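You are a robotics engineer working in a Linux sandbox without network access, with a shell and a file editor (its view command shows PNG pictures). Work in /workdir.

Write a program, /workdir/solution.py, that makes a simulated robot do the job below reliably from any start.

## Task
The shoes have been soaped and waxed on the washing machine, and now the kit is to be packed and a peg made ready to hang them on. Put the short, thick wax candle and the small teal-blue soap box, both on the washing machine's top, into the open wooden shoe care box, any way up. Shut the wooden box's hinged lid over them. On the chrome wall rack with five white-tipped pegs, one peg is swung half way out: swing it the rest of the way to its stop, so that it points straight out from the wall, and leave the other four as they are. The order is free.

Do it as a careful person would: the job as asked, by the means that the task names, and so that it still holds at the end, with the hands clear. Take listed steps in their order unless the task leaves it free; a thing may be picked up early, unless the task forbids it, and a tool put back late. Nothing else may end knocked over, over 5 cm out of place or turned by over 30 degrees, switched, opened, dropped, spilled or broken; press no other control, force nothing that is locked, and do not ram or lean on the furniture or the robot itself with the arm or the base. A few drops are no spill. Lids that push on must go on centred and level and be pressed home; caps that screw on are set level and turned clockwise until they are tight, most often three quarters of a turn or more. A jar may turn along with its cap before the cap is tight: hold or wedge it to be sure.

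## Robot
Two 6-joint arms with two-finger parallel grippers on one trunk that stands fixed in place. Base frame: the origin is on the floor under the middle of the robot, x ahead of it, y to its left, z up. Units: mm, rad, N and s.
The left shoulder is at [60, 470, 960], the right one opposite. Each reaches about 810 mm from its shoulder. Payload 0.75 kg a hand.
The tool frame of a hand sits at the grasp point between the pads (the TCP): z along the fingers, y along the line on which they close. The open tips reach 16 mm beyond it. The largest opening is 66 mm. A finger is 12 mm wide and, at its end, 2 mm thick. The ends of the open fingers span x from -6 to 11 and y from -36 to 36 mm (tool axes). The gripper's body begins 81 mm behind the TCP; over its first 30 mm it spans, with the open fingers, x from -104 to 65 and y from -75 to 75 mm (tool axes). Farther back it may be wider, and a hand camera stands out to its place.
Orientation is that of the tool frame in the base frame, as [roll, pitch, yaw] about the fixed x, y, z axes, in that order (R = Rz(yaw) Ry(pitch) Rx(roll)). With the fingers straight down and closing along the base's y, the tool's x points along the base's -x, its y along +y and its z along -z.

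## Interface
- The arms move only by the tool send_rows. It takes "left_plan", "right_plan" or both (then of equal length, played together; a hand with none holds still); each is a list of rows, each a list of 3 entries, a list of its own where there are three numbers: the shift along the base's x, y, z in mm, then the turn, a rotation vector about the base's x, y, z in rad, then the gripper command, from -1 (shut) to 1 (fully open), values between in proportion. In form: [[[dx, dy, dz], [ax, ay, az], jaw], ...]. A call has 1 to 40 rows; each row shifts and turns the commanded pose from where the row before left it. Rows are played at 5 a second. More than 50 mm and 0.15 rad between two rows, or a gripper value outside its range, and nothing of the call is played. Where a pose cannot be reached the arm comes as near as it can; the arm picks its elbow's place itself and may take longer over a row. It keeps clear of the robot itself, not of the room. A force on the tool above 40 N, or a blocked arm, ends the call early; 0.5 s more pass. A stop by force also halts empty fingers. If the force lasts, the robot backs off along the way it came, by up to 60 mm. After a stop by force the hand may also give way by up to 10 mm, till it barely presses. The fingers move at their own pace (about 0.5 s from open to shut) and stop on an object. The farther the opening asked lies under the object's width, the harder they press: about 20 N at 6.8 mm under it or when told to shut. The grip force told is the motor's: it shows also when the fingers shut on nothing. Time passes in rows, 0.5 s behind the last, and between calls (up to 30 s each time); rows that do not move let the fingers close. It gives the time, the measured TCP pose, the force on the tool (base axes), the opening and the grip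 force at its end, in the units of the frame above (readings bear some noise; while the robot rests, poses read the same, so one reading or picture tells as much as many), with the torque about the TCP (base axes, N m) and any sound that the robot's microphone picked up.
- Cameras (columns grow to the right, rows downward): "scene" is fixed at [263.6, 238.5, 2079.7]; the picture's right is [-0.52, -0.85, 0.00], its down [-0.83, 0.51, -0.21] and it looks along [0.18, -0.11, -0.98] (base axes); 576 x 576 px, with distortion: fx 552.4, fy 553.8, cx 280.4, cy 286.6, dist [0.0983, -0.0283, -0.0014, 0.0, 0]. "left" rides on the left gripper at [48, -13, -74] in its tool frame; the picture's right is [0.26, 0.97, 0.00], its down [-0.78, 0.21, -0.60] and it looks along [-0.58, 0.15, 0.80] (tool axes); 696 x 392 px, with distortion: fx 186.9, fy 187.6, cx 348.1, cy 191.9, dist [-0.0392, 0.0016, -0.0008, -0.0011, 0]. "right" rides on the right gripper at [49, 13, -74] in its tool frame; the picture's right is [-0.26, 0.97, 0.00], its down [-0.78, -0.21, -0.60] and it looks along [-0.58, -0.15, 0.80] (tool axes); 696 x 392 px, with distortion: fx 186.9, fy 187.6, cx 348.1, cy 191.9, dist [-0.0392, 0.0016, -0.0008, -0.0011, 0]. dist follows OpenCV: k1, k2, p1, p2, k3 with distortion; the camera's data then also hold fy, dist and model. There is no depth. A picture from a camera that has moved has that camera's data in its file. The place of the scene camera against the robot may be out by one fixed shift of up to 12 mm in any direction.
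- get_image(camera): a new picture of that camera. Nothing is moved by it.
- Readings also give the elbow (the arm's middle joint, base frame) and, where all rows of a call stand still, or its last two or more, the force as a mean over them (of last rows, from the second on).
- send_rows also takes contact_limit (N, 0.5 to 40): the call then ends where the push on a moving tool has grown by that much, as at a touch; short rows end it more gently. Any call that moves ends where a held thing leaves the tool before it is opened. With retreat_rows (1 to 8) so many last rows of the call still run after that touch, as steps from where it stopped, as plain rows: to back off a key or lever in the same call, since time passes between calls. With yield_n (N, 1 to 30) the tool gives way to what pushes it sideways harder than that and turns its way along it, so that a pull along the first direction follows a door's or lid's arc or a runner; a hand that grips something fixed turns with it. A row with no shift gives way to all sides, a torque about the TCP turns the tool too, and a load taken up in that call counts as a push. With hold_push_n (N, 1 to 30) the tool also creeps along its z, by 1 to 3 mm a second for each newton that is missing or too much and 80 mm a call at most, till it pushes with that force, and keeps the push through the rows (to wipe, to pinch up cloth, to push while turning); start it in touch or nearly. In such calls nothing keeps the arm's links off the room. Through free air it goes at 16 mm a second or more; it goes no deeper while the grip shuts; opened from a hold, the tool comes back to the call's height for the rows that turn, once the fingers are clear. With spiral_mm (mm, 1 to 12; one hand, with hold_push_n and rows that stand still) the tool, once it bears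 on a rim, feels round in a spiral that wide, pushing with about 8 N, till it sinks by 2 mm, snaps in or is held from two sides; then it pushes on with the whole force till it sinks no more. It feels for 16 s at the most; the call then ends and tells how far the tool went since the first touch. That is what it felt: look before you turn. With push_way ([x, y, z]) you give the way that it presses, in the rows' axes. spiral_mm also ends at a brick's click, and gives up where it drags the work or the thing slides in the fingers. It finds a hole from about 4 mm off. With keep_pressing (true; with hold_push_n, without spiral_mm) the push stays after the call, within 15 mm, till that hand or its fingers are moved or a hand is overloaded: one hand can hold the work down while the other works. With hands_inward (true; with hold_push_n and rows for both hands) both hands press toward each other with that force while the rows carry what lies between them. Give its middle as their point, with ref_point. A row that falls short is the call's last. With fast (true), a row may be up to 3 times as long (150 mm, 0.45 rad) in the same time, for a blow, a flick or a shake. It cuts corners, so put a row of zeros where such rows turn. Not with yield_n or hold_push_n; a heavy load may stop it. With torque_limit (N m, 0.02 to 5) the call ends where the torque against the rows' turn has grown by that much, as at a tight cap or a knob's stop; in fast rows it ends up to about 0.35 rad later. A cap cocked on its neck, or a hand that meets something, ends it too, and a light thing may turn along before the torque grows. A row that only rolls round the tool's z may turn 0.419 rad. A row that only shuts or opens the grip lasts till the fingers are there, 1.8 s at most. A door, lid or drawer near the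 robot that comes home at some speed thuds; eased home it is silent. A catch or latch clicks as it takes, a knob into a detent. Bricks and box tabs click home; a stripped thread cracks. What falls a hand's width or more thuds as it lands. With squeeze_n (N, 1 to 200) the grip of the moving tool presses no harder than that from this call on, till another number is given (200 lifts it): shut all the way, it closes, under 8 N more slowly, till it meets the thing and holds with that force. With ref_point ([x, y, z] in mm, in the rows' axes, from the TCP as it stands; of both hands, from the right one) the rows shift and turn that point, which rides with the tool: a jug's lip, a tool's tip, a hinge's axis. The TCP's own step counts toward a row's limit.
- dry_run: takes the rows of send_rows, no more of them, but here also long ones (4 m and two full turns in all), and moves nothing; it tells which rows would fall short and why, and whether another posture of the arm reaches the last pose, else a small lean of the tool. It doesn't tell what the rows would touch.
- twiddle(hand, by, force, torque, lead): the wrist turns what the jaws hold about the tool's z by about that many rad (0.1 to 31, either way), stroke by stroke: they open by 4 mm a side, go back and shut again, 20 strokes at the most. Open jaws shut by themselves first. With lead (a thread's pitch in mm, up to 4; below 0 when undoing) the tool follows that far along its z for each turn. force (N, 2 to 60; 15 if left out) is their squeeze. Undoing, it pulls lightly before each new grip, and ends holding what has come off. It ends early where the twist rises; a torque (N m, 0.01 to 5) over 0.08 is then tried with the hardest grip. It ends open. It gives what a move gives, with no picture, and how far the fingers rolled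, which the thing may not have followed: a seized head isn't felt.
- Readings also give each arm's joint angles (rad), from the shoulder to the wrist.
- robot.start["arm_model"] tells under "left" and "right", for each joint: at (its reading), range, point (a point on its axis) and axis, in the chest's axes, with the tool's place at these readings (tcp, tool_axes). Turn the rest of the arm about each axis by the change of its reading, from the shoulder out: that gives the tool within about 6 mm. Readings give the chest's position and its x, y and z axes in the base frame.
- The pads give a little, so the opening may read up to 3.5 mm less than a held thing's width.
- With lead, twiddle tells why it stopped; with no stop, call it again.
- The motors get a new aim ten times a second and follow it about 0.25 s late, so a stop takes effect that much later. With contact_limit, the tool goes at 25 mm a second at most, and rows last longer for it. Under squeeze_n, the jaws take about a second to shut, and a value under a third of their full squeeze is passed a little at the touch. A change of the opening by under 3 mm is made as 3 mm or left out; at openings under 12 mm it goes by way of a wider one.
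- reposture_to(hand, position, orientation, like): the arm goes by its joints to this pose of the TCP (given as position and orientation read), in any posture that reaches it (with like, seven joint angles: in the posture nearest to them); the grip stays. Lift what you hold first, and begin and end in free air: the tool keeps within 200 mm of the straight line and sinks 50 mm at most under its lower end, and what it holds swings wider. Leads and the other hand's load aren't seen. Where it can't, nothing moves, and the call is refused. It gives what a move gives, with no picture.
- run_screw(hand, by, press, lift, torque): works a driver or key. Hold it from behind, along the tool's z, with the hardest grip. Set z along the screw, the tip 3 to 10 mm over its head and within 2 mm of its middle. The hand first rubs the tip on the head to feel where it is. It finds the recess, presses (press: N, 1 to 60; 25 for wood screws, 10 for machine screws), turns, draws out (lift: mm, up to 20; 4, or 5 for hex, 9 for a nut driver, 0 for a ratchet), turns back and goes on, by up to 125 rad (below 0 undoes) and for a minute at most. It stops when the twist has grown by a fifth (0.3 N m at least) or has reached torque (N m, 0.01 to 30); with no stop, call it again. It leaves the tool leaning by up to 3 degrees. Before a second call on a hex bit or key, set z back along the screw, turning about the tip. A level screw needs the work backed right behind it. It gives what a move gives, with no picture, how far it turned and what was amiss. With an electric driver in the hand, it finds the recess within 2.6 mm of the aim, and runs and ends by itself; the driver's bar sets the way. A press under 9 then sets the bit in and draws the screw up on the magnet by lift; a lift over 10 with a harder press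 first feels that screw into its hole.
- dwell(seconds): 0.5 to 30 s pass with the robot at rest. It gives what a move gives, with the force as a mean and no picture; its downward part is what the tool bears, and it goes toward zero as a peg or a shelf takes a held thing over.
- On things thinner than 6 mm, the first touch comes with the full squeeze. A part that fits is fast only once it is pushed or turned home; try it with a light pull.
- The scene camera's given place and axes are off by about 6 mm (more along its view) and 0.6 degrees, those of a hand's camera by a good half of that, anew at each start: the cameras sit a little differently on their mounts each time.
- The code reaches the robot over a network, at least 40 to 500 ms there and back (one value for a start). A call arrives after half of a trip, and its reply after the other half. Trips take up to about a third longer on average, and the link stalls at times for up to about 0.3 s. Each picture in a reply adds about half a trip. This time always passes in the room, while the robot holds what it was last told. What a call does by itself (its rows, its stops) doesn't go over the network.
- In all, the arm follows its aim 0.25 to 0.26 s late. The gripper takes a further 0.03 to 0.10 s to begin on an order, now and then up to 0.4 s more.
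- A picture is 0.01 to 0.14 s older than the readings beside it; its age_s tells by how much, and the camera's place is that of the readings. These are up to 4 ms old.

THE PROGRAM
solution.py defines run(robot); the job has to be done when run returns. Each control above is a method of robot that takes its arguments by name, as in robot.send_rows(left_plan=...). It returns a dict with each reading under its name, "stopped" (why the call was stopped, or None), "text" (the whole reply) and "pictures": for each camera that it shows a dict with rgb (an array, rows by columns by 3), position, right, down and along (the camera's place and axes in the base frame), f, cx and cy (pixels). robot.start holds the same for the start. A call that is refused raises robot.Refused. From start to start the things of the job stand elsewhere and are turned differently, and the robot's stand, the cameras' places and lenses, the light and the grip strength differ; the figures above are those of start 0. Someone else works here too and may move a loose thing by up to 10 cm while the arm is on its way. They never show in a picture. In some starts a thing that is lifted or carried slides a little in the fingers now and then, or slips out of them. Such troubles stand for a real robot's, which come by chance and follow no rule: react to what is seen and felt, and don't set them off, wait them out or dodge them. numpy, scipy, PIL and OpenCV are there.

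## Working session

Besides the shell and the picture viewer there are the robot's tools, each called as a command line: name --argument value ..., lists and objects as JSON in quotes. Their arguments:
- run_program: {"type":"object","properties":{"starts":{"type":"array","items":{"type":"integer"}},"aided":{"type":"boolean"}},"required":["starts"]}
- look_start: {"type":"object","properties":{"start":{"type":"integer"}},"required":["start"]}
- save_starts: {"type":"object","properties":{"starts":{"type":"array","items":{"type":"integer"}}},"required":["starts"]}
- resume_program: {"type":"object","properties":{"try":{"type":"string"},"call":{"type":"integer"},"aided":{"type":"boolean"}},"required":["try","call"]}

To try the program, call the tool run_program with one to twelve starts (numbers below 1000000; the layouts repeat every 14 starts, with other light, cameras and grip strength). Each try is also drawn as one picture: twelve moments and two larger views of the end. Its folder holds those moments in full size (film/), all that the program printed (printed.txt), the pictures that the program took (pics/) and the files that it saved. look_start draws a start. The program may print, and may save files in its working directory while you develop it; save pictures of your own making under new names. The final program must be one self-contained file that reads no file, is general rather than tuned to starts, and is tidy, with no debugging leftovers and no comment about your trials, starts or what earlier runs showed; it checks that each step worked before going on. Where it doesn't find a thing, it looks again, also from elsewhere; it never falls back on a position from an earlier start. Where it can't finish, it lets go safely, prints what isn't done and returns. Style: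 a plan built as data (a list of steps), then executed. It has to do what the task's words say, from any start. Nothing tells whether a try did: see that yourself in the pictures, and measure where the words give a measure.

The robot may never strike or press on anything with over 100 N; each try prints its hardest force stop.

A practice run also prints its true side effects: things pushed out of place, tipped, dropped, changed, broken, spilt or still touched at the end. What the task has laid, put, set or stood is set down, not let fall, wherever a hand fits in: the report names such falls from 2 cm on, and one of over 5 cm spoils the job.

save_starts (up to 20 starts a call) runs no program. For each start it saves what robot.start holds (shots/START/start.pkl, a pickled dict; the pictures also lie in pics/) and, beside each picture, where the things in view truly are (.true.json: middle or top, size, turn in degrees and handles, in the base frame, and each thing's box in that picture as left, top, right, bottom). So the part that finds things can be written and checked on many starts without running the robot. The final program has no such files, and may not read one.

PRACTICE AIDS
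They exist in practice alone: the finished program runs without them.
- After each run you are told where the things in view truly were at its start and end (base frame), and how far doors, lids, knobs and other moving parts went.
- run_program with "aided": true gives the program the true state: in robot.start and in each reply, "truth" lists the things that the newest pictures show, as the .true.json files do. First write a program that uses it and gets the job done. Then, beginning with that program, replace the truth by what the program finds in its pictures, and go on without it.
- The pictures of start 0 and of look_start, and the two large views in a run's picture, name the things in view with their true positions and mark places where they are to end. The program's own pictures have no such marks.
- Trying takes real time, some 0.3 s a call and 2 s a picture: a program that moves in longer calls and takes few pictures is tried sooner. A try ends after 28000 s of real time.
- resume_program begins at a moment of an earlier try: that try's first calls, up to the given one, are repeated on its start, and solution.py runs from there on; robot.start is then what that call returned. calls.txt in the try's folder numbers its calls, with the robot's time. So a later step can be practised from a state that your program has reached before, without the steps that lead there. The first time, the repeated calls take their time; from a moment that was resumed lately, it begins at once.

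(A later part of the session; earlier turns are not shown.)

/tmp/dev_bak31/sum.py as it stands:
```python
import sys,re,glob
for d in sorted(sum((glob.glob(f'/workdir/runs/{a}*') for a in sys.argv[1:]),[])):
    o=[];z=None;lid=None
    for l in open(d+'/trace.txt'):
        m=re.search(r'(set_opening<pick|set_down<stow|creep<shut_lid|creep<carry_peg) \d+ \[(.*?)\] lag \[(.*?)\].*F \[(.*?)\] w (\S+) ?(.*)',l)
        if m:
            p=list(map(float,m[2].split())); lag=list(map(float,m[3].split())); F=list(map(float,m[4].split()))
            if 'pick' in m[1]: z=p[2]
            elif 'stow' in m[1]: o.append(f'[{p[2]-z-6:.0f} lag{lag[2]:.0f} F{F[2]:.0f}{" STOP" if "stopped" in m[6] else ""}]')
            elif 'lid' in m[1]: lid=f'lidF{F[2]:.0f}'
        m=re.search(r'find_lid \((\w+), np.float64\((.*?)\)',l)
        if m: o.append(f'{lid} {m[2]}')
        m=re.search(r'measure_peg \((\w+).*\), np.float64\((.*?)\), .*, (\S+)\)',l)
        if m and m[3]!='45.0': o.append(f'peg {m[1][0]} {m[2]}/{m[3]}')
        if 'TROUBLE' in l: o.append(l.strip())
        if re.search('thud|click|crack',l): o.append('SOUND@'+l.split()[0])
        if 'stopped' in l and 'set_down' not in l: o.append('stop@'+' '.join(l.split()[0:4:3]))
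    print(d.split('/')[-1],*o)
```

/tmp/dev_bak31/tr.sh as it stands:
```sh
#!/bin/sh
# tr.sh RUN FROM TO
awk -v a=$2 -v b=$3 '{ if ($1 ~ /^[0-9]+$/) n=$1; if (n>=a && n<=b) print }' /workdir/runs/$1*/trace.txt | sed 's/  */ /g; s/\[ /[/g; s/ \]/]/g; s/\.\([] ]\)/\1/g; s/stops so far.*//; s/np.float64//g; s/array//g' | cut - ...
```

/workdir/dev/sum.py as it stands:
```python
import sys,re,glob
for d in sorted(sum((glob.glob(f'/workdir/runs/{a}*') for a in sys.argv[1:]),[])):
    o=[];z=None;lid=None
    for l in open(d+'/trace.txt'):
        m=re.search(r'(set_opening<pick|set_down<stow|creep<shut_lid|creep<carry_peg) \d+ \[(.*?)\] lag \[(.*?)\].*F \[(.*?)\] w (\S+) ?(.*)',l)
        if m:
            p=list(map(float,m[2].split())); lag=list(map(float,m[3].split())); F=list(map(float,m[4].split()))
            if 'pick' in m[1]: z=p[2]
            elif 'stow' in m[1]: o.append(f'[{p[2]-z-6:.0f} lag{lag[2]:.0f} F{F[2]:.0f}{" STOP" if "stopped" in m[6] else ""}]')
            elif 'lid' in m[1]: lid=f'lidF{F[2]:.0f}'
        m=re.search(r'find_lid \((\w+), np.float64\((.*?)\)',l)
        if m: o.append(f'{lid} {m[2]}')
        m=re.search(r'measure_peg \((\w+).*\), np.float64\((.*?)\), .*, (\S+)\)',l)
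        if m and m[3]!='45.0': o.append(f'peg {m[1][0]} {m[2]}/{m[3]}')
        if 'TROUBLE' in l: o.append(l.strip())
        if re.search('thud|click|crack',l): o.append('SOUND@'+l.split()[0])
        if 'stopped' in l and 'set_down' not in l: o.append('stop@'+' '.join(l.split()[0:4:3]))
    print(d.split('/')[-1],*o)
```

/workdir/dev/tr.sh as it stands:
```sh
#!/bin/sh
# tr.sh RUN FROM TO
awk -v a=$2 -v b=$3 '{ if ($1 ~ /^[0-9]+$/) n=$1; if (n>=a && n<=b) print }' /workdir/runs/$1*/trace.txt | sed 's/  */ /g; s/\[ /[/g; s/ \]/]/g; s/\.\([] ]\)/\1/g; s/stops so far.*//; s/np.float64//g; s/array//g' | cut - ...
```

run_program --starts '[81,82,87,88,89,90,91,92]'

```text
start 81: the program ran to its end; ended at 192 s after 116 calls; force stops 0; side effects: none; picture: runs/024_start81/film.png
truly, at the start (base frame, mm): pillar candle middle [342.0, 358.0, 875.0], turned -106.0 degrees; shoe care box middle [406.0, 225.0, 910.0], turned -3.0 degrees; laundry soap box middle [477.0, 387.0, 880.0], turned -24.0 degrees; shoe care box lid middle [412.0, 319.0, 1046.0], turned to 100.0 degrees (shut 0.0, open 100.0); second towel arm middle [704.0, 56.0, 1165.0], turned to 45.0 degrees (shut 0.0, open 95.0); floor rag middle [420.0, 549.0, 862.0], its own corners [[423.0, 576.0, 853.0], [490.0, 458.0, 853.0], [287.0, 563.0, 855.0], [466.0, 669.0, 856.0]], 55% lying open; spark button middle [640.0, -440.0, 1230.0], slid to -0.0 (shut 0.0, open 3.0); water heater knob middle [630.0, -310.0, 1230.0], turned to 0.0 degrees (shut 0.0, open 130.0); washing machine program dial middle [256.0, 435.0, 776.0], turned to 0.0 degrees (shut 0.0, open 315.0); washing machine soap drawer middle [347.0, 616.0, 770.0], slid to 0.0 (shut 0.0, open 200.0)
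truly, at the end (base frame, mm): shoe care box middle [406.0, 225.0, 910.0], turned -3.0 degrees; shoe care box lid middle [406.0, 224.0, 974.0], turned to -0.0 degrees (shut 0.0, open 100.0); second towel arm middle [661.0, -63.0, 1165.0], turned to 94.9 degrees (shut 0.0, open 95.0); spark button middle [640.0, -440.0, 1230.0], slid to -0.0 (shut 0.0, open 3.0); floor rag middle [420.0, 549.0, 862.0], its own corners [[423.0, 576.0, 853.0], [490.0, 458.0, 853.0], [287.0, 563.0, 855.0], [466.0, 669.0, 856.0]], 55% lying open; water heater knob middle [630.0, -310.0, 1230.0], turned to 0.0 degrees (shut 0.0, open 130.0); washing machine program dial middle [256.0, 435.0, 776.0], turned to 0.0 degrees (shut 0.0, open 315.0)
truly, parts that move: shoe care box lid turns from 0 (shut) to 100 (open) degrees: 100 at the start, 0 to 100 on the way, -0 at the end; second towel arm turns from 0 (shut) to 95 (open) degrees: 45 at the start, 45 to 95 on the way, 94.9 at the end; spark button slides from 0 (shut) to 3 (open) mm: -0 at the start, -0 to -0 on the way, -0 at the end; water heater knob turns from 0 (shut) to 130 (open) degrees: 0 at the start, 0 to 0 on the way, 0 at the end; washing machine program dial turns from 0 (shut) to 315 (open) degrees: 0 at the start, 0 to 0 on the way, 0 at the end; washing machine soap drawer slides from 0 (shut) to 200 (open) mm: 0 at the start, 0 to 0 on the way, 0 at the end; lowest towel arm turns from 0 (shut) to 95 (open) degrees: 0 at the start, 0 to 0 on the way, 0 at the end; middle towel arm turns from 0 (shut) to 95 (open) degrees: 0 at the start, 0 to 0 on the way, 0 at the end
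Trouble: the candle is no longer under the hand.
  at call 33
All done.

start 82: the program ran to its end; ended at 206 s after 124 calls; force stops 0; side effects: none; picture: runs/024_start82/film.png
truly, at the start (base frame, mm): pillar candle middle [302.0, 402.0, 875.0], turned 97.0 degrees; shoe care box middle [397.0, 226.0, 910.0], turned -165.0 degrees; laundry soap box middle [392.0, 388.0, 880.0], turned 164.0 degrees; shoe care box lid middle [421.0, 134.0, 1046.0], turned to 100.0 degrees (shut 0.0, open 100.0); second towel arm middle [704.0, 56.0, 1165.0], turned to 45.0 degrees (shut 0.0, open 95.0); floor rag middle [420.0, 549.0, 862.0], its own corners [[423.0, 576.0, 853.0], [490.0, 458.0, 853.0], [287.0, 563.0, 855.0], [466.0, 669.0, 856.0]], 55% lying open; spark button middle [640.0, -440.0, 1230.0], slid to -0.0 (shut 0.0, open 3.0); water heater knob middle [630.0, -310.0, 1230.0], turned to 0.0 degrees (shut 0.0, open 130.0); washing machine program dial middle [256.0, 435.0, 776.0], turned to 0.0 degrees (shut 0.0, open 315.0); washing machine soap drawer middle [347.0, 616.0, 770.0], slid to 0.0 (shut 0.0, open 200.0); washing powder bag middle [664.0, 580.0, 955.0], turned -90.0 degrees
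truly, at the end (base frame, mm): shoe care box middle [397.0, 226.0, 910.0], turned -165.0 degrees; shoe care box lid middle [397.0, 227.0, 974.0], turned to -0.0 degrees (shut 0.0, open 100.0); second towel arm middle [661.0, -63.0, 1165.0], turned to 95.0 degrees (shut 0.0, open 95.0); floor rag middle [420.0, 549.0, 862.0], its own corners [[423.0, 576.0, 853.0], [490.0, 458.0, 853.0], [287.0, 563.0, 855.0], [466.0, 669.0, 856.0]], 55% lying open; spark button middle [640.0, -440.0, 1230.0], slid to -0.0 (shut 0.0, open 3.0); water heater knob middle [630.0, -310.0, 1230.0], turned to 0.0 degrees (shut 0.0, open 130.0); washing machine program dial middle [256.0, 435.0, 776.0], turned to 0.0 degrees (shut 0.0, open 315.0); washing machine soap drawer middle [347.0, 616.0, 770.0], slid to 0.0 (shut 0.0, open 200.0)
truly, parts that move: shoe care box lid turns from 0 (shut) to 100 (open) degrees: 100 at the start, -0 to 100 on the way, -0 at the end; second towel arm turns from 0 (shut) to 95 (open) degrees: 45 at the start, 44.9 to 95 on the way, 95 at the end; spark button slides from 0 (shut) to 3 (open) mm: -0 at the start, -0 to -0 on the way, -0 at the end; water heater knob turns from 0 (shut) to 130 (open) degrees: 0 at the start, 0 to 0 on the way, 0 at the end; washing machine program dial turns from 0 (shut) to 315 (open) degrees: 0 at the start, 0 to 0 on the way, 0 at the end; washing machine soap drawer slides from 0 (shut) to 200 (open) mm: 0 at the start, 0 to 0 on the way, 0 at the end; washing machine start button slides from 0 (shut) to 2 (open) mm: -0 at the start, -0 to -0 on the way, -0 at the end; lowest towel arm turns from 0 (shut) to 95 (open) degrees: 0 at the start, 0 to 0 on the way, 0 at the end
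All done.

start 87: the program ran to its end; ended at 214 s after 146 calls; force stops 0; side effects: none; picture: runs/024_start87/film.png
truly, at the start (base frame, mm): pillar candle middle [304.0, 297.0, 875.0], turned 128.0 degrees; shoe care box middle [456.0, 153.0, 910.0], turned -7.0 degrees; laundry soap box middle [506.0, 289.0, 880.0], turned -11.0 degrees; shoe care box lid middle [467.0, 247.0, 1046.0], turned to 100.0 degrees (shut 0.0, open 100.0); second towel arm middle [704.0, 6.0, 1165.0], turned to 45.0 degrees (shut 0.0, open 95.0); floor rag middle [420.0, 499.0, 862.0], its own corners [[423.0, 526.0, 853.0], [490.0, 408.0, 853.0], [287.0, 513.0, 855.0], [466.0, 619.0, 856.0]], 55% lying open; spark button middle [640.0, -490.0, 1230.0], slid to -0.0 (shut 0.0, open 3.0); water heater knob middle [630.0, -360.0, 1230.0], turned to 0.0 degrees (shut 0.0, open 130.0); washing machine program dial middle [256.0, 385.0, 776.0], turned to 0.0 degrees (shut 0.0, open 315.0); washing machine soap drawer middle [347.0, 566.0, 770.0], slid to 0.0 (shut 0.0, open 200.0)
truly, at the end (base frame, mm): shoe care box middle [456.0, 153.0, 910.0], turned -7.0 degrees; shoe care box lid middle [456.0, 152.0, 974.0], turned to -0.0 degrees (shut 0.0, open 100.0); second towel arm middle [661.0, -113.0, 1165.0], turned to 95.0 degrees (shut 0.0, open 95.0); floor rag middle [420.0, 499.0, 862.0], its own corners [[423.0, 526.0, 853.0], [490.0, 408.0, 853.0], [287.0, 513.0, 855.0], [466.0, 619.0, 856.0]], 55% lying open; spark button middle [640.0, -490.0, 1230.0], slid to -0.0 (shut 0.0, open 3.0); water heater knob middle [630.0, -360.0, 1230.0], turned to 0.0 degrees (shut 0.0, open 130.0); washing machine program dial middle [256.0, 385.0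, 776.0], turned to 0.0 degrees (shut 0.0, open 315.0); washing machine soap drawer middle [347.0, 566.0, 770.0], slid to 0.0 (shut 0.0, open 200.0)
truly, parts that move: shoe care box lid turns from 0 (shut) to 100 (open) degrees: 100 at the start, -0 to 100 on the way, -0 at the end; second towel arm turns from 0 (shut) to 95 (open) degrees: 45 at the start, 45 to 95 on the way, 95 at the end; spark button slides from 0 (shut) to 3 (open) mm: -0 at the start, -0 to -0 on the way, -0 at the end; water heater knob turns from 0 (shut) to 130 (open) degrees: 0 at the start, 0 to 0 on the way, 0 at the end; washing machine program dial turns from 0 (shut) to 315 (open) degrees: 0 at the start, 0 to 0 on the way, 0 at the end; washing machine soap drawer slides from 0 (shut) to 200 (open) mm: 0 at the start, 0 to 0 on the way, 0 at the end; washing machine power button slides from 0 (shut) to 2 (open) mm: -0 at the start, -0 to -0 on the way, -0 at the end; washing machine start button slides from 0 (shut) to 2 (open) mm: -0 at the start, -0 to -0 on the way, -0 at the end
All done.

start 88: the program ran to its end; ended at 180 s after 136 calls; force stops 1, the hardest at 40 N; side effects: none; picture: runs/024_start88/film.png
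truly, at the start (base frame, mm): pillar candle middle [299.0, 308.0, 875.0], turned 96.0 degrees; shoe care box middle [507.0, 179.0, 910.0], turned 162.0 degrees; laundry soap box middle [398.0, 325.0, 880.0], turned 0.0 degrees; shoe care box lid middle [478.0, 89.0, 1046.0], turned to 100.0 degrees (shut 0.0, open 100.0); second towel arm middle [704.0, 6.0, 1165.0], turned to 45.0 degrees (shut 0.0, open 95.0); floor rag middle [420.0, 499.0, 862.0], its own corners [[423.0, 526.0, 853.0], [490.0, 408.0, 853.0], [287.0, 513.0, 855.0], [466.0, 619.0, 856.0]], 55% lying open; spark button middle [640.0, -490.0, 1230.0], slid to -0.0 (shut 0.0, open 3.0); water heater knob middle [630.0, -360.0, 1230.0], turned to 0.0 degrees (shut 0.0, open 130.0); washing machine program dial middle [256.0, 385.0, 776.0], turned to 0.0 degrees (shut 0.0, open 315.0); washing machine soap drawer middle [347.0, 566.0, 770.0], slid to 0.0 (shut 0.0, open 200.0); washing powder bag middle [668.0, 530.0, 955.0], turned -90.0 degrees
truly, at the end (base frame, mm): shoe care box middle [507.0, 179.0, 910.0], turned 162.0 degrees; shoe care box lid middle [507.0, 180.0, 974.0], turned to -0.0 degrees (shut 0.0, open 100.0); second towel arm middle [661.0, -113.0, 1165.0], turned to 95.0 degrees (shut 0.0, open 95.0); floor rag middle [420.0, 499.0, 862.0], its own corners [[423.0, 526.0, 853.0], [490.0, 408.0, 853.0], [287.0, 513.0, 855.0], [466.0, 619.0, 856.0]], 55% lying open; spark button middle [640.0, -490.0, 1230.0], slid to -0.0 (shut 0.0, open 3.0); water heater knob middle [630.0, -360.0, 1230.0], turned to 0.0 degrees (shut 0.0, open 130.0); washing machine program dial middle [256.0, 385.0, 776.0], turned to 0.0 degrees (shut 0.0, open 315.0); washing machine soap drawer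 middle [347.0, 566.0, 770.0], slid to 0.0 (shut 0.0, open 200.0); washing powder bag middle [668.0, 530.0, 955.0], turned -90.0 degrees
truly, parts that move: shoe care box lid turns from 0 (shut) to 100 (open) degrees: 100 at the start, -0 to 100 on the way, -0 at the end; second towel arm turns from 0 (shut) to 95 (open) degrees: 45 at the start, 45 to 95 on the way, 95 at the end; spark button slides from 0 (shut) to 3 (open) mm: -0 at the start, -0 to -0 on the way, -0 at the end; water heater knob turns from 0 (shut) to 130 (open) degrees: 0 at the start, 0 to 0 on the way, 0 at the end; washing machine program dial turns from 0 (shut) to 315 (open) degrees: 0 at the start, 0 to 0 on the way, 0 at the end; washing machine soap drawer slides from 0 (shut) to 200 (open) mm: 0 at the start, 0 to 0 on the way, 0 at the end; washing machine power button slides from 0 (shut) to 2 (open) mm: -0 at the start, -0 to -0 on the way, -0 at the end; washing machine start button slides from 0 (shut) to 2 (open) mm: -0 at the start, -0 to -0 on the way, -0 at the end
Trouble: the candle slipped out of the fingers.
  at call 44
All done.

start 89: the program ran to its end; ended at 220 s after 140 calls; force stops 1, the hardest at 40 N; side effects: none; picture: runs/024_start89/film.png
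truly, at the start (base frame, mm): pillar candle middle [307.0, 343.0, 875.0], turned 40.0 degrees; shoe care box middle [391.0, 220.0, 910.0], turned 180.0 degrees; laundry soap box middle [444.0, 339.0, 880.0], turned 174.0 degrees; shoe care box lid middle [391.0, 125.0, 1046.0], turned to 100.0 degrees (shut 0.0, open 100.0); second towel arm middle [704.0, 56.0, 1165.0], turned to 45.0 degrees (shut 0.0, open 95.0); floor rag middle [420.0, 549.0, 862.0], its own corners [[423.0, 576.0, 853.0], [490.0, 458.0, 853.0], [287.0, 563.0, 855.0], [466.0, 669.0, 856.0]], 55% lying open; spark button middle [640.0, -440.0, 1230.0], slid to -0.0 (shut 0.0, open 3.0); water heater knob middle [630.0, -310.0, 1230.0], turned to 0.0 degrees (shut 0.0, open 130.0); washing machine program dial middle [256.0, 435.0, 776.0], turned to 0.0 degrees (shut 0.0, open 315.0); washing machine soap drawer middle [347.0, 616.0, 770.0], slid to 0.0 (shut 0.0, open 200.0); washing machine power button middle [264.0, 280.0, 760.0], slid to -0.0 (shut 0.0, open 2.0); washing powder bag middle [671.0, 580.0, 955.0], turned -90.0 degrees
truly, at the end (base frame, mm): shoe care box middle [391.0, 220.0, 910.0], turned 180.0 degrees; shoe care box lid middle [391.0, 221.0, 974.0], turned to -0.0 degrees (shut 0.0, open 100.0); second towel arm middle [661.0, -63.0, 1165.0], turned to 95.0 degrees (shut 0.0, open 95.0); floor rag middle [419.0, 550.0, 862.0], its own corners [[423.0, 576.0, 853.0], [491.0, 462.0, 853.0], [288.0, 564.0, 853.0], [466.0, 669.0, 856.0]], 54% lying open; spark button middle [640.0, -440.0, 1230.0], slid to -0.0 (shut 0.0, open 3.0); water heater knob middle [630.0, -310.0, 1230.0], turned to 0.0 degrees (shut 0.0, open 130.0); washing machine program dial middle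 [256.0, 435.0, 776.0], turned to 0.0 degrees (shut 0.0, open 315.0); washing machine soap drawer middle [347.0, 616.0, 770.0], slid to 0.0 (shut 0.0, open 200.0)
truly, parts that move: shoe care box lid turns from 0 (shut) to 100 (open) degrees: 100 at the start, -0 to 100 on the way, -0 at the end; second towel arm turns from 0 (shut) to 95 (open) degrees: 45 at the start, 44.9 to 95 on the way, 95 at the end; spark button slides from 0 (shut) to 3 (open) mm: -0 at the start, -0 to -0 on the way, -0 at the end; water heater knob turns from 0 (shut) to 130 (open) degrees: 0 at the start, 0 to 0 on the way, 0 at the end; washing machine program dial turns from 0 (shut) to 315 (open) degrees: 0 at the start, 0 to 0 on the way, 0 at the end; washing machine soap drawer slides from 0 (shut) to 200 (open) mm: 0 at the start, 0 to 0 on the way, 0 at the end; washing machine power button slides from 0 (shut) to 2 (open) mm: -0 at the start, -0 to -0 on the way, -0 at the end; washing machine start button slides from 0 (shut) to 2 (open) mm: -0 at the start, -0 to -0 on the way, -0 at the end
Trouble: the soap slipped out of the fingers.
  at call 17
All done.

start 90: the program ran to its end; ended at 174 s after 111 calls; force stops 1, the hardest at 40 N; side effects: none; picture: runs/024_start90/film.png
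truly, at the start (base frame, mm): pillar candle middle [279.0, 379.0, 875.0], turned -137.0 degrees; shoe care box middle [370.0, 192.0, 910.0], turned 180.0 degrees; laundry soap box middle [436.0, 337.0, 880.0], turned -74.0 degrees; shoe care box lid middle [370.0, 97.0, 1046.0], turned to 100.0 degrees (shut 0.0, open 100.0); second towel arm middle [654.0, 56.0, 1165.0], turned to 45.0 degrees (shut 0.0, open 95.0); floor rag middle [370.0, 549.0, 862.0], its own corners [[373.0, 576.0, 853.0], [440.0, 458.0, 853.0], [237.0, 563.0, 855.0], [416.0, 669.0, 856.0]], 55% lying open; washing machine program dial middle [206.0, 435.0, 776.0], turned to 0.0 degrees (shut 0.0, open 315.0); washing machine soap drawer middle [297.0, 616.0, 770.0], slid to 0.0 (shut 0.0, open 200.0); washing powder bag middle [650.0, 552.0, 955.0], turned -90.0 degrees
truly, at the end (base frame, mm): shoe care box middle [370.0, 192.0, 910.0], turned -180.0 degrees; shoe care box lid middle [370.0, 193.0, 974.0], turned to -0.0 degrees (shut 0.0, open 100.0); second towel arm middle [611.0, -63.0, 1165.0], turned to 95.0 degrees (shut 0.0, open 95.0); spark button middle [590.0, -440.0, 1230.0], slid to -0.0 (shut 0.0, open 3.0); water heater knob middle [580.0, -310.0, 1230.0], turned to 0.0 degrees (shut 0.0, open 130.0); floor rag middle [370.0, 549.0, 862.0], its own corners [[373.0, 576.0, 853.0], [440.0, 458.0, 853.0], [237.0, 563.0, 855.0], [416.0, 669.0, 856.0]], 55% lying open; washing machine program dial middle [206.0, 435.0, 776.0], turned to 0.0 degrees (shut 0.0, open 315.0); washing powder bag middle [650.0, 552.0, 955.0], turned -90.0 degrees; washing machine soap drawer middle [297.0, 616.0, 770.0], slid to 0.0 (shut 0.0, open 200.0)
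truly, parts that move: shoe care box lid turns from 0 (shut) to 100 (open) degrees: 100 at the start, -0 to 100 on the way, -0 at the end; second towel arm turns from 0 (shut) to 95 (open) degrees: 45 at the start, 45 to 95 on the way, 95 at the end; washing machine program dial turns from 0 (shut) to 315 (open) degrees: 0 at the start, 0 to 0 on the way, 0 at the end; washing machine soap drawer slides from 0 (shut) to 200 (open) mm: 0 at the start, 0 to 0 on the way, 0 at the end; spark button slides from 0 (shut) to 3 (open) mm: -0 at the start, -0 to -0 on the way, -0 at the end; water heater knob turns from 0 (shut) to 130 (open) degrees: 0 at the start, 0 to 0 on the way, 0 at the end; lowest towel arm turns from 0 (shut) to 95 (open) degrees: 0 at the start, 0 to 0 on the way, 0 at the end; middle towel arm turns from 0 (shut) to 95 (open) degrees: 0 at the start, 0 to 0 on the way, 0 at the end
All done.

start 91: the program ran to its end; ended at 203 s after 139 calls; force stops 0; side effects: none; picture: runs/024_start91/film.png
truly, at the start (base frame, mm): pillar candle middle [387.0, 312.0, 875.0], turned -107.0 degrees; shoe care box middle [420.0, 135.0, 910.0], turned -180.0 degrees; laundry soap box middle [477.0, 282.0, 880.0], turned 98.0 degrees; shoe care box lid middle [420.0, 40.0, 1046.0], turned to 100.0 degrees (shut 0.0, open 100.0); second towel arm middle [704.0, 6.0, 1165.0], turned to 45.0 degrees (shut 0.0, open 95.0); floor rag middle [420.0, 499.0, 862.0], its own corners [[423.0, 526.0, 853.0], [490.0, 408.0, 853.0], [287.0, 513.0, 855.0], [466.0, 619.0, 856.0]], 55% lying open; washing machine program dial middle [256.0, 385.0, 776.0], turned to 0.0 degrees (shut 0.0, open 315.0); washing machine soap drawer middle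 [347.0, 566.0, 770.0], slid to 0.0 (shut 0.0, open 200.0)
truly, at the end (base frame, mm): shoe care box middle [420.0, 135.0, 910.0], turned -180.0 degrees; shoe care box lid middle [420.0, 136.0, 974.0], turned to -0.0 degrees (shut 0.0, open 100.0); second towel arm middle [661.0, -113.0, 1165.0], turned to 95.0 degrees (shut 0.0, open 95.0); floor rag middle [420.0, 499.0, 862.0], its own corners [[423.0, 526.0, 853.0], [490.0, 408.0, 853.0], [287.0, 513.0, 855.0], [466.0, 619.0, 856.0]], 55% lying open; washing machine program dial middle [256.0, 385.0, 776.0], turned to 0.0 degrees (shut 0.0, open 315.0)
truly, parts that move: shoe care box lid turns from 0 (shut) to 100 (open) degrees: 100 at the start, -0 to 100 on the way, -0 at the end; second towel arm turns from 0 (shut) to 95 (open) degrees: 45 at the start, 45 to 95 on the way, 95 at the end; washing machine program dial turns from 0 (shut) to 315 (open) degrees: 0 at the start, 0 to 0 on the way, 0 at the end; washing machine soap drawer slides from 0 (shut) to 200 (open) mm: 0 at the start, 0 to 0 on the way, 0 at the end; lowest towel arm turns from 0 (shut) to 95 (open) degrees: 0 at the start, 0 to 0 on the way, 0 at the end; middle towel arm turns from 0 (shut) to 95 (open) degrees: 0 at the start, 0 to 0 on the way, 0 at the end; fourth towel arm turns from 0 (shut) to 95 (open) degrees: 0 at the start, 0 to 0 on the way, 0 at the end; top towel arm turns from 0 (shut) to 95 (open) degrees: 0 at the start, 0 to 0 on the way, 0 at the end
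All done.

start 92: the program ran to its end; ended at 197 s after 118 calls; force stops 1, the hardest at 40 N; side effects: none; picture: runs/024_start92/film.png
truly, at the start (base frame, mm): pillar candle middle [322.0, 374.0, 875.0], turned -180.0 degrees; shoe care box middle [423.0, 229.0, 910.0], turned -16.0 degrees; laundry soap box middle [410.0, 375.0, 880.0], turned 0.0 degrees; shoe care box lid middle [449.0, 320.0, 1046.0], turned to 100.0 degrees (shut 0.0, open 100.0); second towel arm middle [704.0, 56.0, 1165.0], turned to 45.0 degrees (shut 0.0, open 95.0); floor rag middle [420.0, 549.0, 862.0], its own corners [[423.0, 576.0, 853.0], [490.0, 458.0, 853.0], [287.0, 563.0, 855.0], [466.0, 669.0, 856.0]], 55% lying open; water heater knob middle [630.0, -310.0, 1230.0], turned to 0.0 degrees (shut 0.0, open 130.0); washing machine program dial middle [256.0, 435.0, 776.0], turned to 0.0 degrees (shut 0.0, open 315.0); washing machine soap drawer middle [347.0, 616.0, 770.0], slid to 0.0 (shut 0.0, open 200.0)
truly, at the end (base frame, mm): shoe care box middle [423.0, 229.0, 910.0], turned -16.0 degrees; shoe care box lid middle [423.0, 228.0, 974.0], turned to -0.0 degrees (shut 0.0, open 100.0); second towel arm middle [661.0, -63.0, 1165.0], turned to 95.0 degrees (shut 0.0, open 95.0); floor rag middle [420.0, 549.0, 862.0], its own corners [[423.0, 576.0, 853.0], [490.0, 458.0, 853.0], [287.0, 563.0, 855.0], [466.0, 669.0, 856.0]], 55% lying open; water heater knob middle [630.0, -310.0, 1230.0], turned to 0.0 degrees (shut 0.0, open 130.0); washing machine program dial middle [256.0, 435.0, 776.0], turned to 0.0 degrees (shut 0.0, open 315.0); washing machine soap drawer middle [347.0, 616.0, 770.0], slid to 0.0 (shut 0.0, open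 200.0)
truly, parts that move: shoe care box lid turns from 0 (shut) to 100 (open) degrees: 100 at the start, -0 to 100 on the way, -0 at the end; second towel arm turns from 0 (shut) to 95 (open) degrees: 45 at the start, 45 to 95 on the way, 95 at the end; water heater knob turns from 0 (shut) to 130 (open) degrees: 0 at the start, 0 to 0 on the way, 0 at the end; washing machine program dial turns from 0 (shut) to 315 (open) degrees: 0 at the start, 0 to 0 on the way, 0 at the end; washing machine soap drawer slides from 0 (shut) to 200 (open) mm: 0 at the start, 0 to 0 on the way, 0 at the end; washing machine start button slides from 0 (shut) to 2 (open) mm: -0 at the start, -0 to -0 on the way, -0 at the end; lowest towel arm turns from 0 (shut) to 95 (open) degrees: 0 at the start, 0 to 0 on the way, 0 at the end; middle towel arm turns from 0 (shut) to 95 (open) degrees: 0 at the start, 0 to 0 on the way, 0 at the end
All done.
```

```bash
cd /workdir/dev; python3 sum.py 024_start88 024_start89 024_start90 024_start92 | cut -c1-220; ./tr.sh 024_start89 14 30 | cut -c1-150; ./tr.sh 024_start88 41 52 | cut -c1-150
```

```text
024_start88 [30 lag-1 F-2] [20 lag5 F2] stop@44 pick<pack TROUBLE in pack ('candle',) [25 lag4 F5] [4 lag1 F11] lidF16 1.3 peg T -45.0/None stop@130 creep<carry_peg peg T 5.5/None
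024_start89 SOUND@17 stop@17 travel<stow TROUBLE in pack ('soap',) [33 lag4 F5] [11 lag-0 F5] [16 lag0 F7] [12 lag14 F-4 STOP] lidF22 0.6 peg T -44.0/None stop@134 creep<carry_peg peg T 5.0/None
024_start90 [26 lag3 F4] [19 lag14 F-3 STOP] [18 lag0 F5] [3 lag2 F15] lidF17 2.1 peg T -44.5/None stop@105 creep<carry_peg peg T 4.9/None
024_start92 [30 lag-2 F5] [18 lag4 F9] [31 lag6 F7] [7 lag0 F6] lidF23 -3.6 peg T -43.5/None stop@112 creep<carry_peg peg T 4.9/None
14 LOOK left top854 lid101 box-0.00[387 218] soap+0.94[444 339] candle-0.00[304 338] cpu6
15 t23 l set_opening<pick 2 [449 341 903] lag [0.2 0.5 -0.1] [-0.1 -0 0] F [-1 2 9] w 46.1 
16 t25 l pick<pack 8 [448 364 955] lag [-2 -0.2 -23.2] [0.1 3 -0.3] F [0 -1 -13] w 41.8 
17 t28 l travel<stow 25 [461 361 1071] lag [22.6 132.7 22.5] [-14.7 -16.5 -93.3] F [-8 1 -5] w 0.0 stopped in row 6 (left hand): the held thing left t
TROUBLE in pack ('soap',)
18 t29 l set_opening<recover 2 [461 361 1071] lag [0.1 0 0] [0 0 0] F [-1 0 -1] w 16.1 
19 LOOK left top855 lid100 box+0.88[389 217] soap+0.81[459 408]LYING candle-0.00[304 338] cpu7
20 t32 l set_opening<travel 2 [461 362 1070] lag [0 -0.1 0.1] [0.1 0.1 0.1] F [-8 1 -5] w 65.5 
21 t34 l travel<pick 5 [462 410 959] lag [-1.4 2 -1.4] [-0.1 0.9 -0.4] F [15 -2 4] w 65.5 
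22 LOOK left top854 lid100 box-0.77[389 216] soap+0.94[457 407]LYING candle-0.00[304 338] cpu7
23 t36 l pick<pack 5 [461 407 928] lag [0.1 -0.1 9.2] [-0.2 -1.1 -0.5] F [3 0 7] w 65.5 
24 LOOK left top855 lid100 box-0.00[389 216] soap+0.96[457 407]LYING candle-0.00[304 338] cpu7
25 t37 l settle<pick 2 [461 407 920] lag [0.2 -0.5 0.1] [-0.2 0 0.3] F [1 0 6] w 65.5 
26 t39 l pick<pack 6 [462 406 880] lag [0.8 -0.9 0.4] [0.1 -0.2 0.1] F [4 -1 7] w 65.5 
27 LOOK left top855 lid100 box-0.00[389 215] soap+0.95[457 409]LYING candle-0.00[304 338] cpu7
28 t41 l set_opening<pick 2 [461 406 880] lag [0.3 -0.3 -0.3] [0.1 0 0.2] F [0 1 7] w 59.5 
29 t43 l pick<pack 8 [456 408 935] lag [-4.8 -0.2 -24.1] [0.2 3.1 0.2] F [0 1 -13] w 59.5 
30 t50 l travel<stow 19 [435 228 1042] lag [0.9 2.6 2.9] [2.4 1.1 0.1] F [-16 13 -11] w 59.5 
41 t55 l pick<pack 6 [300 305 887] lag [-0.5 0.1 -0.3] [-0 -0.2 -0.3] F [2 -0 8] w 65.5 
42 LOOK left top850 lid100 box+0.91[505 175] soap-0.00[554 140] candle-0.51[300 308] cpu7
43 t57 l set_opening<pick 2 [301 305 887] lag [0 -0 -0.8] [-0.1 -0.1 0.1] F [1 -0 7] w 42.4 
44 t59 l pick<pack 9 [337 307 943] lag [-13.6 2.8 -24.7] [0.4 0.6 -0.1] F [1 -1 1] w 0.0 stopped in row 7 (left hand): the held thing left the tool; t
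TROUBLE in pack ('candle',)
45 t60 l set_opening<recover 2 [337 307 943] lag [-0.3 -0.5 0] [-0.2 0.1 0] F [2 -1 2] w 16.1 
46 LOOK left top850 lid100 box-0.00[505 175] soap-0.00[555 140] candle+0.88[318 310] cpu8
47 t62 l set_opening<travel 2 [337 307 944] lag [0 -0.1 0] [-0 -0.1 -0] F [0 2 0] w 65.8 
48 t66 l travel<pick 14 [322 311 962] lag [-0.1 -0.1 -5] [1.8 0.9 -0.4] F [6 -5 -3] w 65.8 
49 LOOK left top849 lid100 box+0.95[505 174] soap-0.00[555 140] candle+0.93[317 308] cpu8
50 t67 l pick<pack 4 [320 309 934] lag [-0.3 -0.4 7] [0.3 -1 0.2] F [1 -1 7] w 65.8 
51 LOOK left top849 lid100 box+0.95[505 174] soap-0.00[555 140] candle+0.93[317 308] cpu8
52 t68 l settle<pick 2 [321 309 927] lag [0.3 -0.5 -0] [-0.4 -0.2 -0.1] F [-2 0 4] w 65.8 
```

View /workdir/runs/024_start89/film.png

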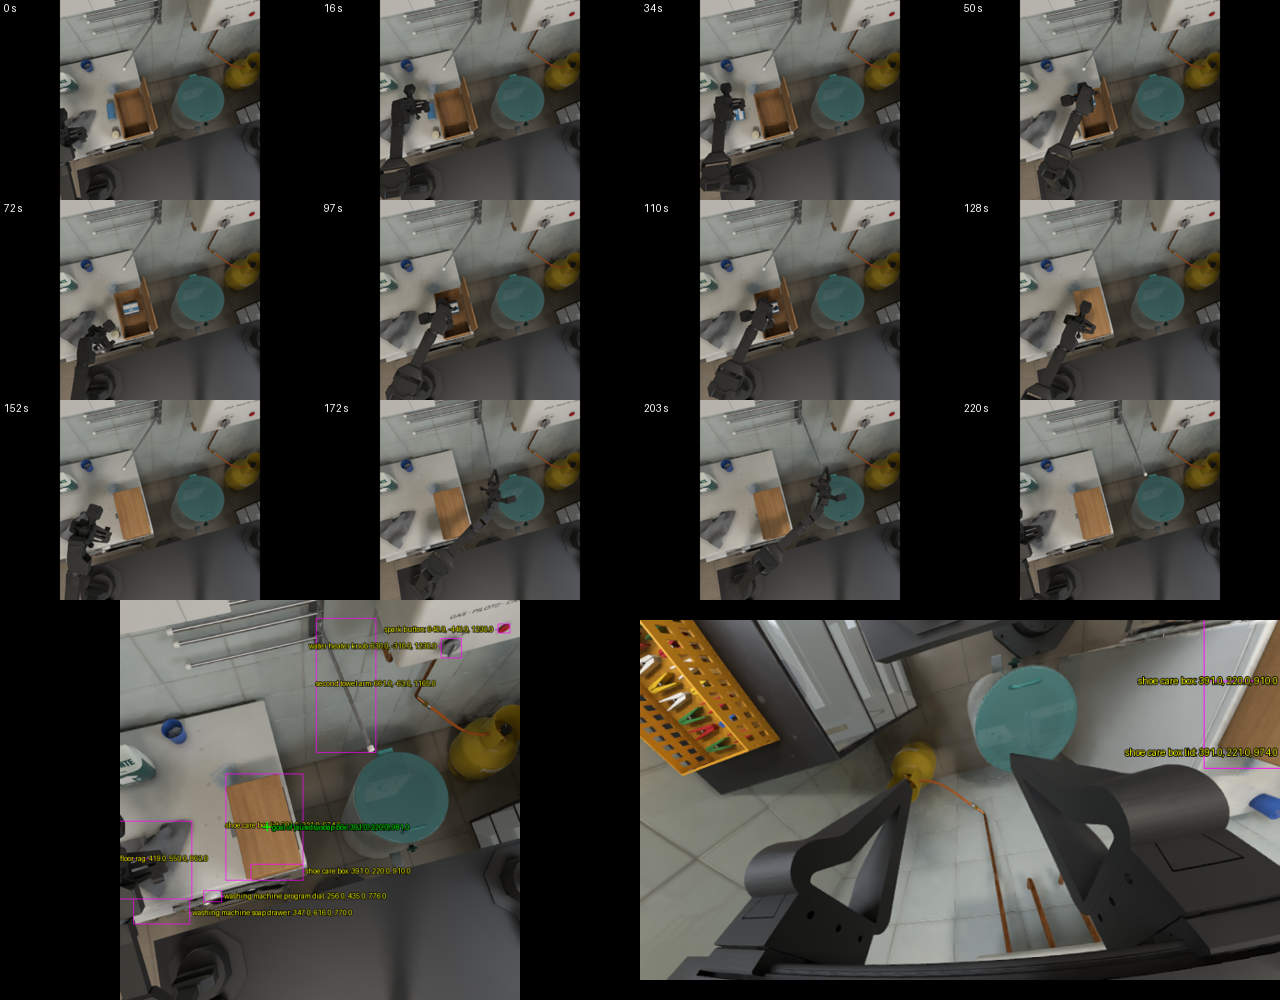

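```bash
cd /workdir; ls; ls dev; wc -l dev/p*.py; cat dev/build.sh
```

```text
dev
pics
runs
shots
solution.py
start0
base0.py
build.sh
cal.py
carry.py
crops.py
dbg1.py
dbg2.py
dbg3.py
dbg4.py
dbg5.py
ed.py
errs.pkl
faces.py
findev.py
fing.py
fit0.py
fit1.py
flat.py
fric.py
lag.py
lagfit.py
lib.py
mont.py
p1_geometry.py
p2_vision.py
p3_world.py
p4_arm.py
p5_plans.py
p6_job.py
p8_scen.py
p9_debug.py
pegev.py
pegev2.py
pegev3.py
pegev4.py
pegev5.py
pegev6.py
pegev7.py
pegset.py
pegset2.py
pegshow.py
replay.py
rodev.py
srch.py
sum.py
tlid.py
tmove.py
tplan.py
tr.sh
tscene.py
tspot.py
  224 dev/p1_geometry.py
  168 dev/p2_vision.py
  392 dev/p3_world.py
  235 dev/p4_arm.py
  174 dev/p5_plans.py
  337 dev/p6_job.py
   16 dev/p8_scen.py
   76 dev/p9_debug.py
   17 dev/pegev.py
   28 dev/pegev2.py
   21 dev/pegev3.py
   20 dev/pegev4.py
   54 dev/pegev5.py
   31 dev/pegev6.py
   20 dev/pegev7.py
   10 dev/pegset.py
   17 dev/pegset2.py
   16 dev/pegshow.py
 1856 total
#!/bin/sh
cd /workdir/dev
cat p1_geometry.py p2_vision.py p3_world.py p4_arm.py p5_plans.py p6_job.py > ../solution.py
[ "$1" = debug ] && sed 's/ and f.f_code.co_filename == __file__//' p9_debug.py >> ../solution.py
python3 -m py_compile ../solution.py && rm -rf ../__pycache__; wc -l ../solution.py
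```

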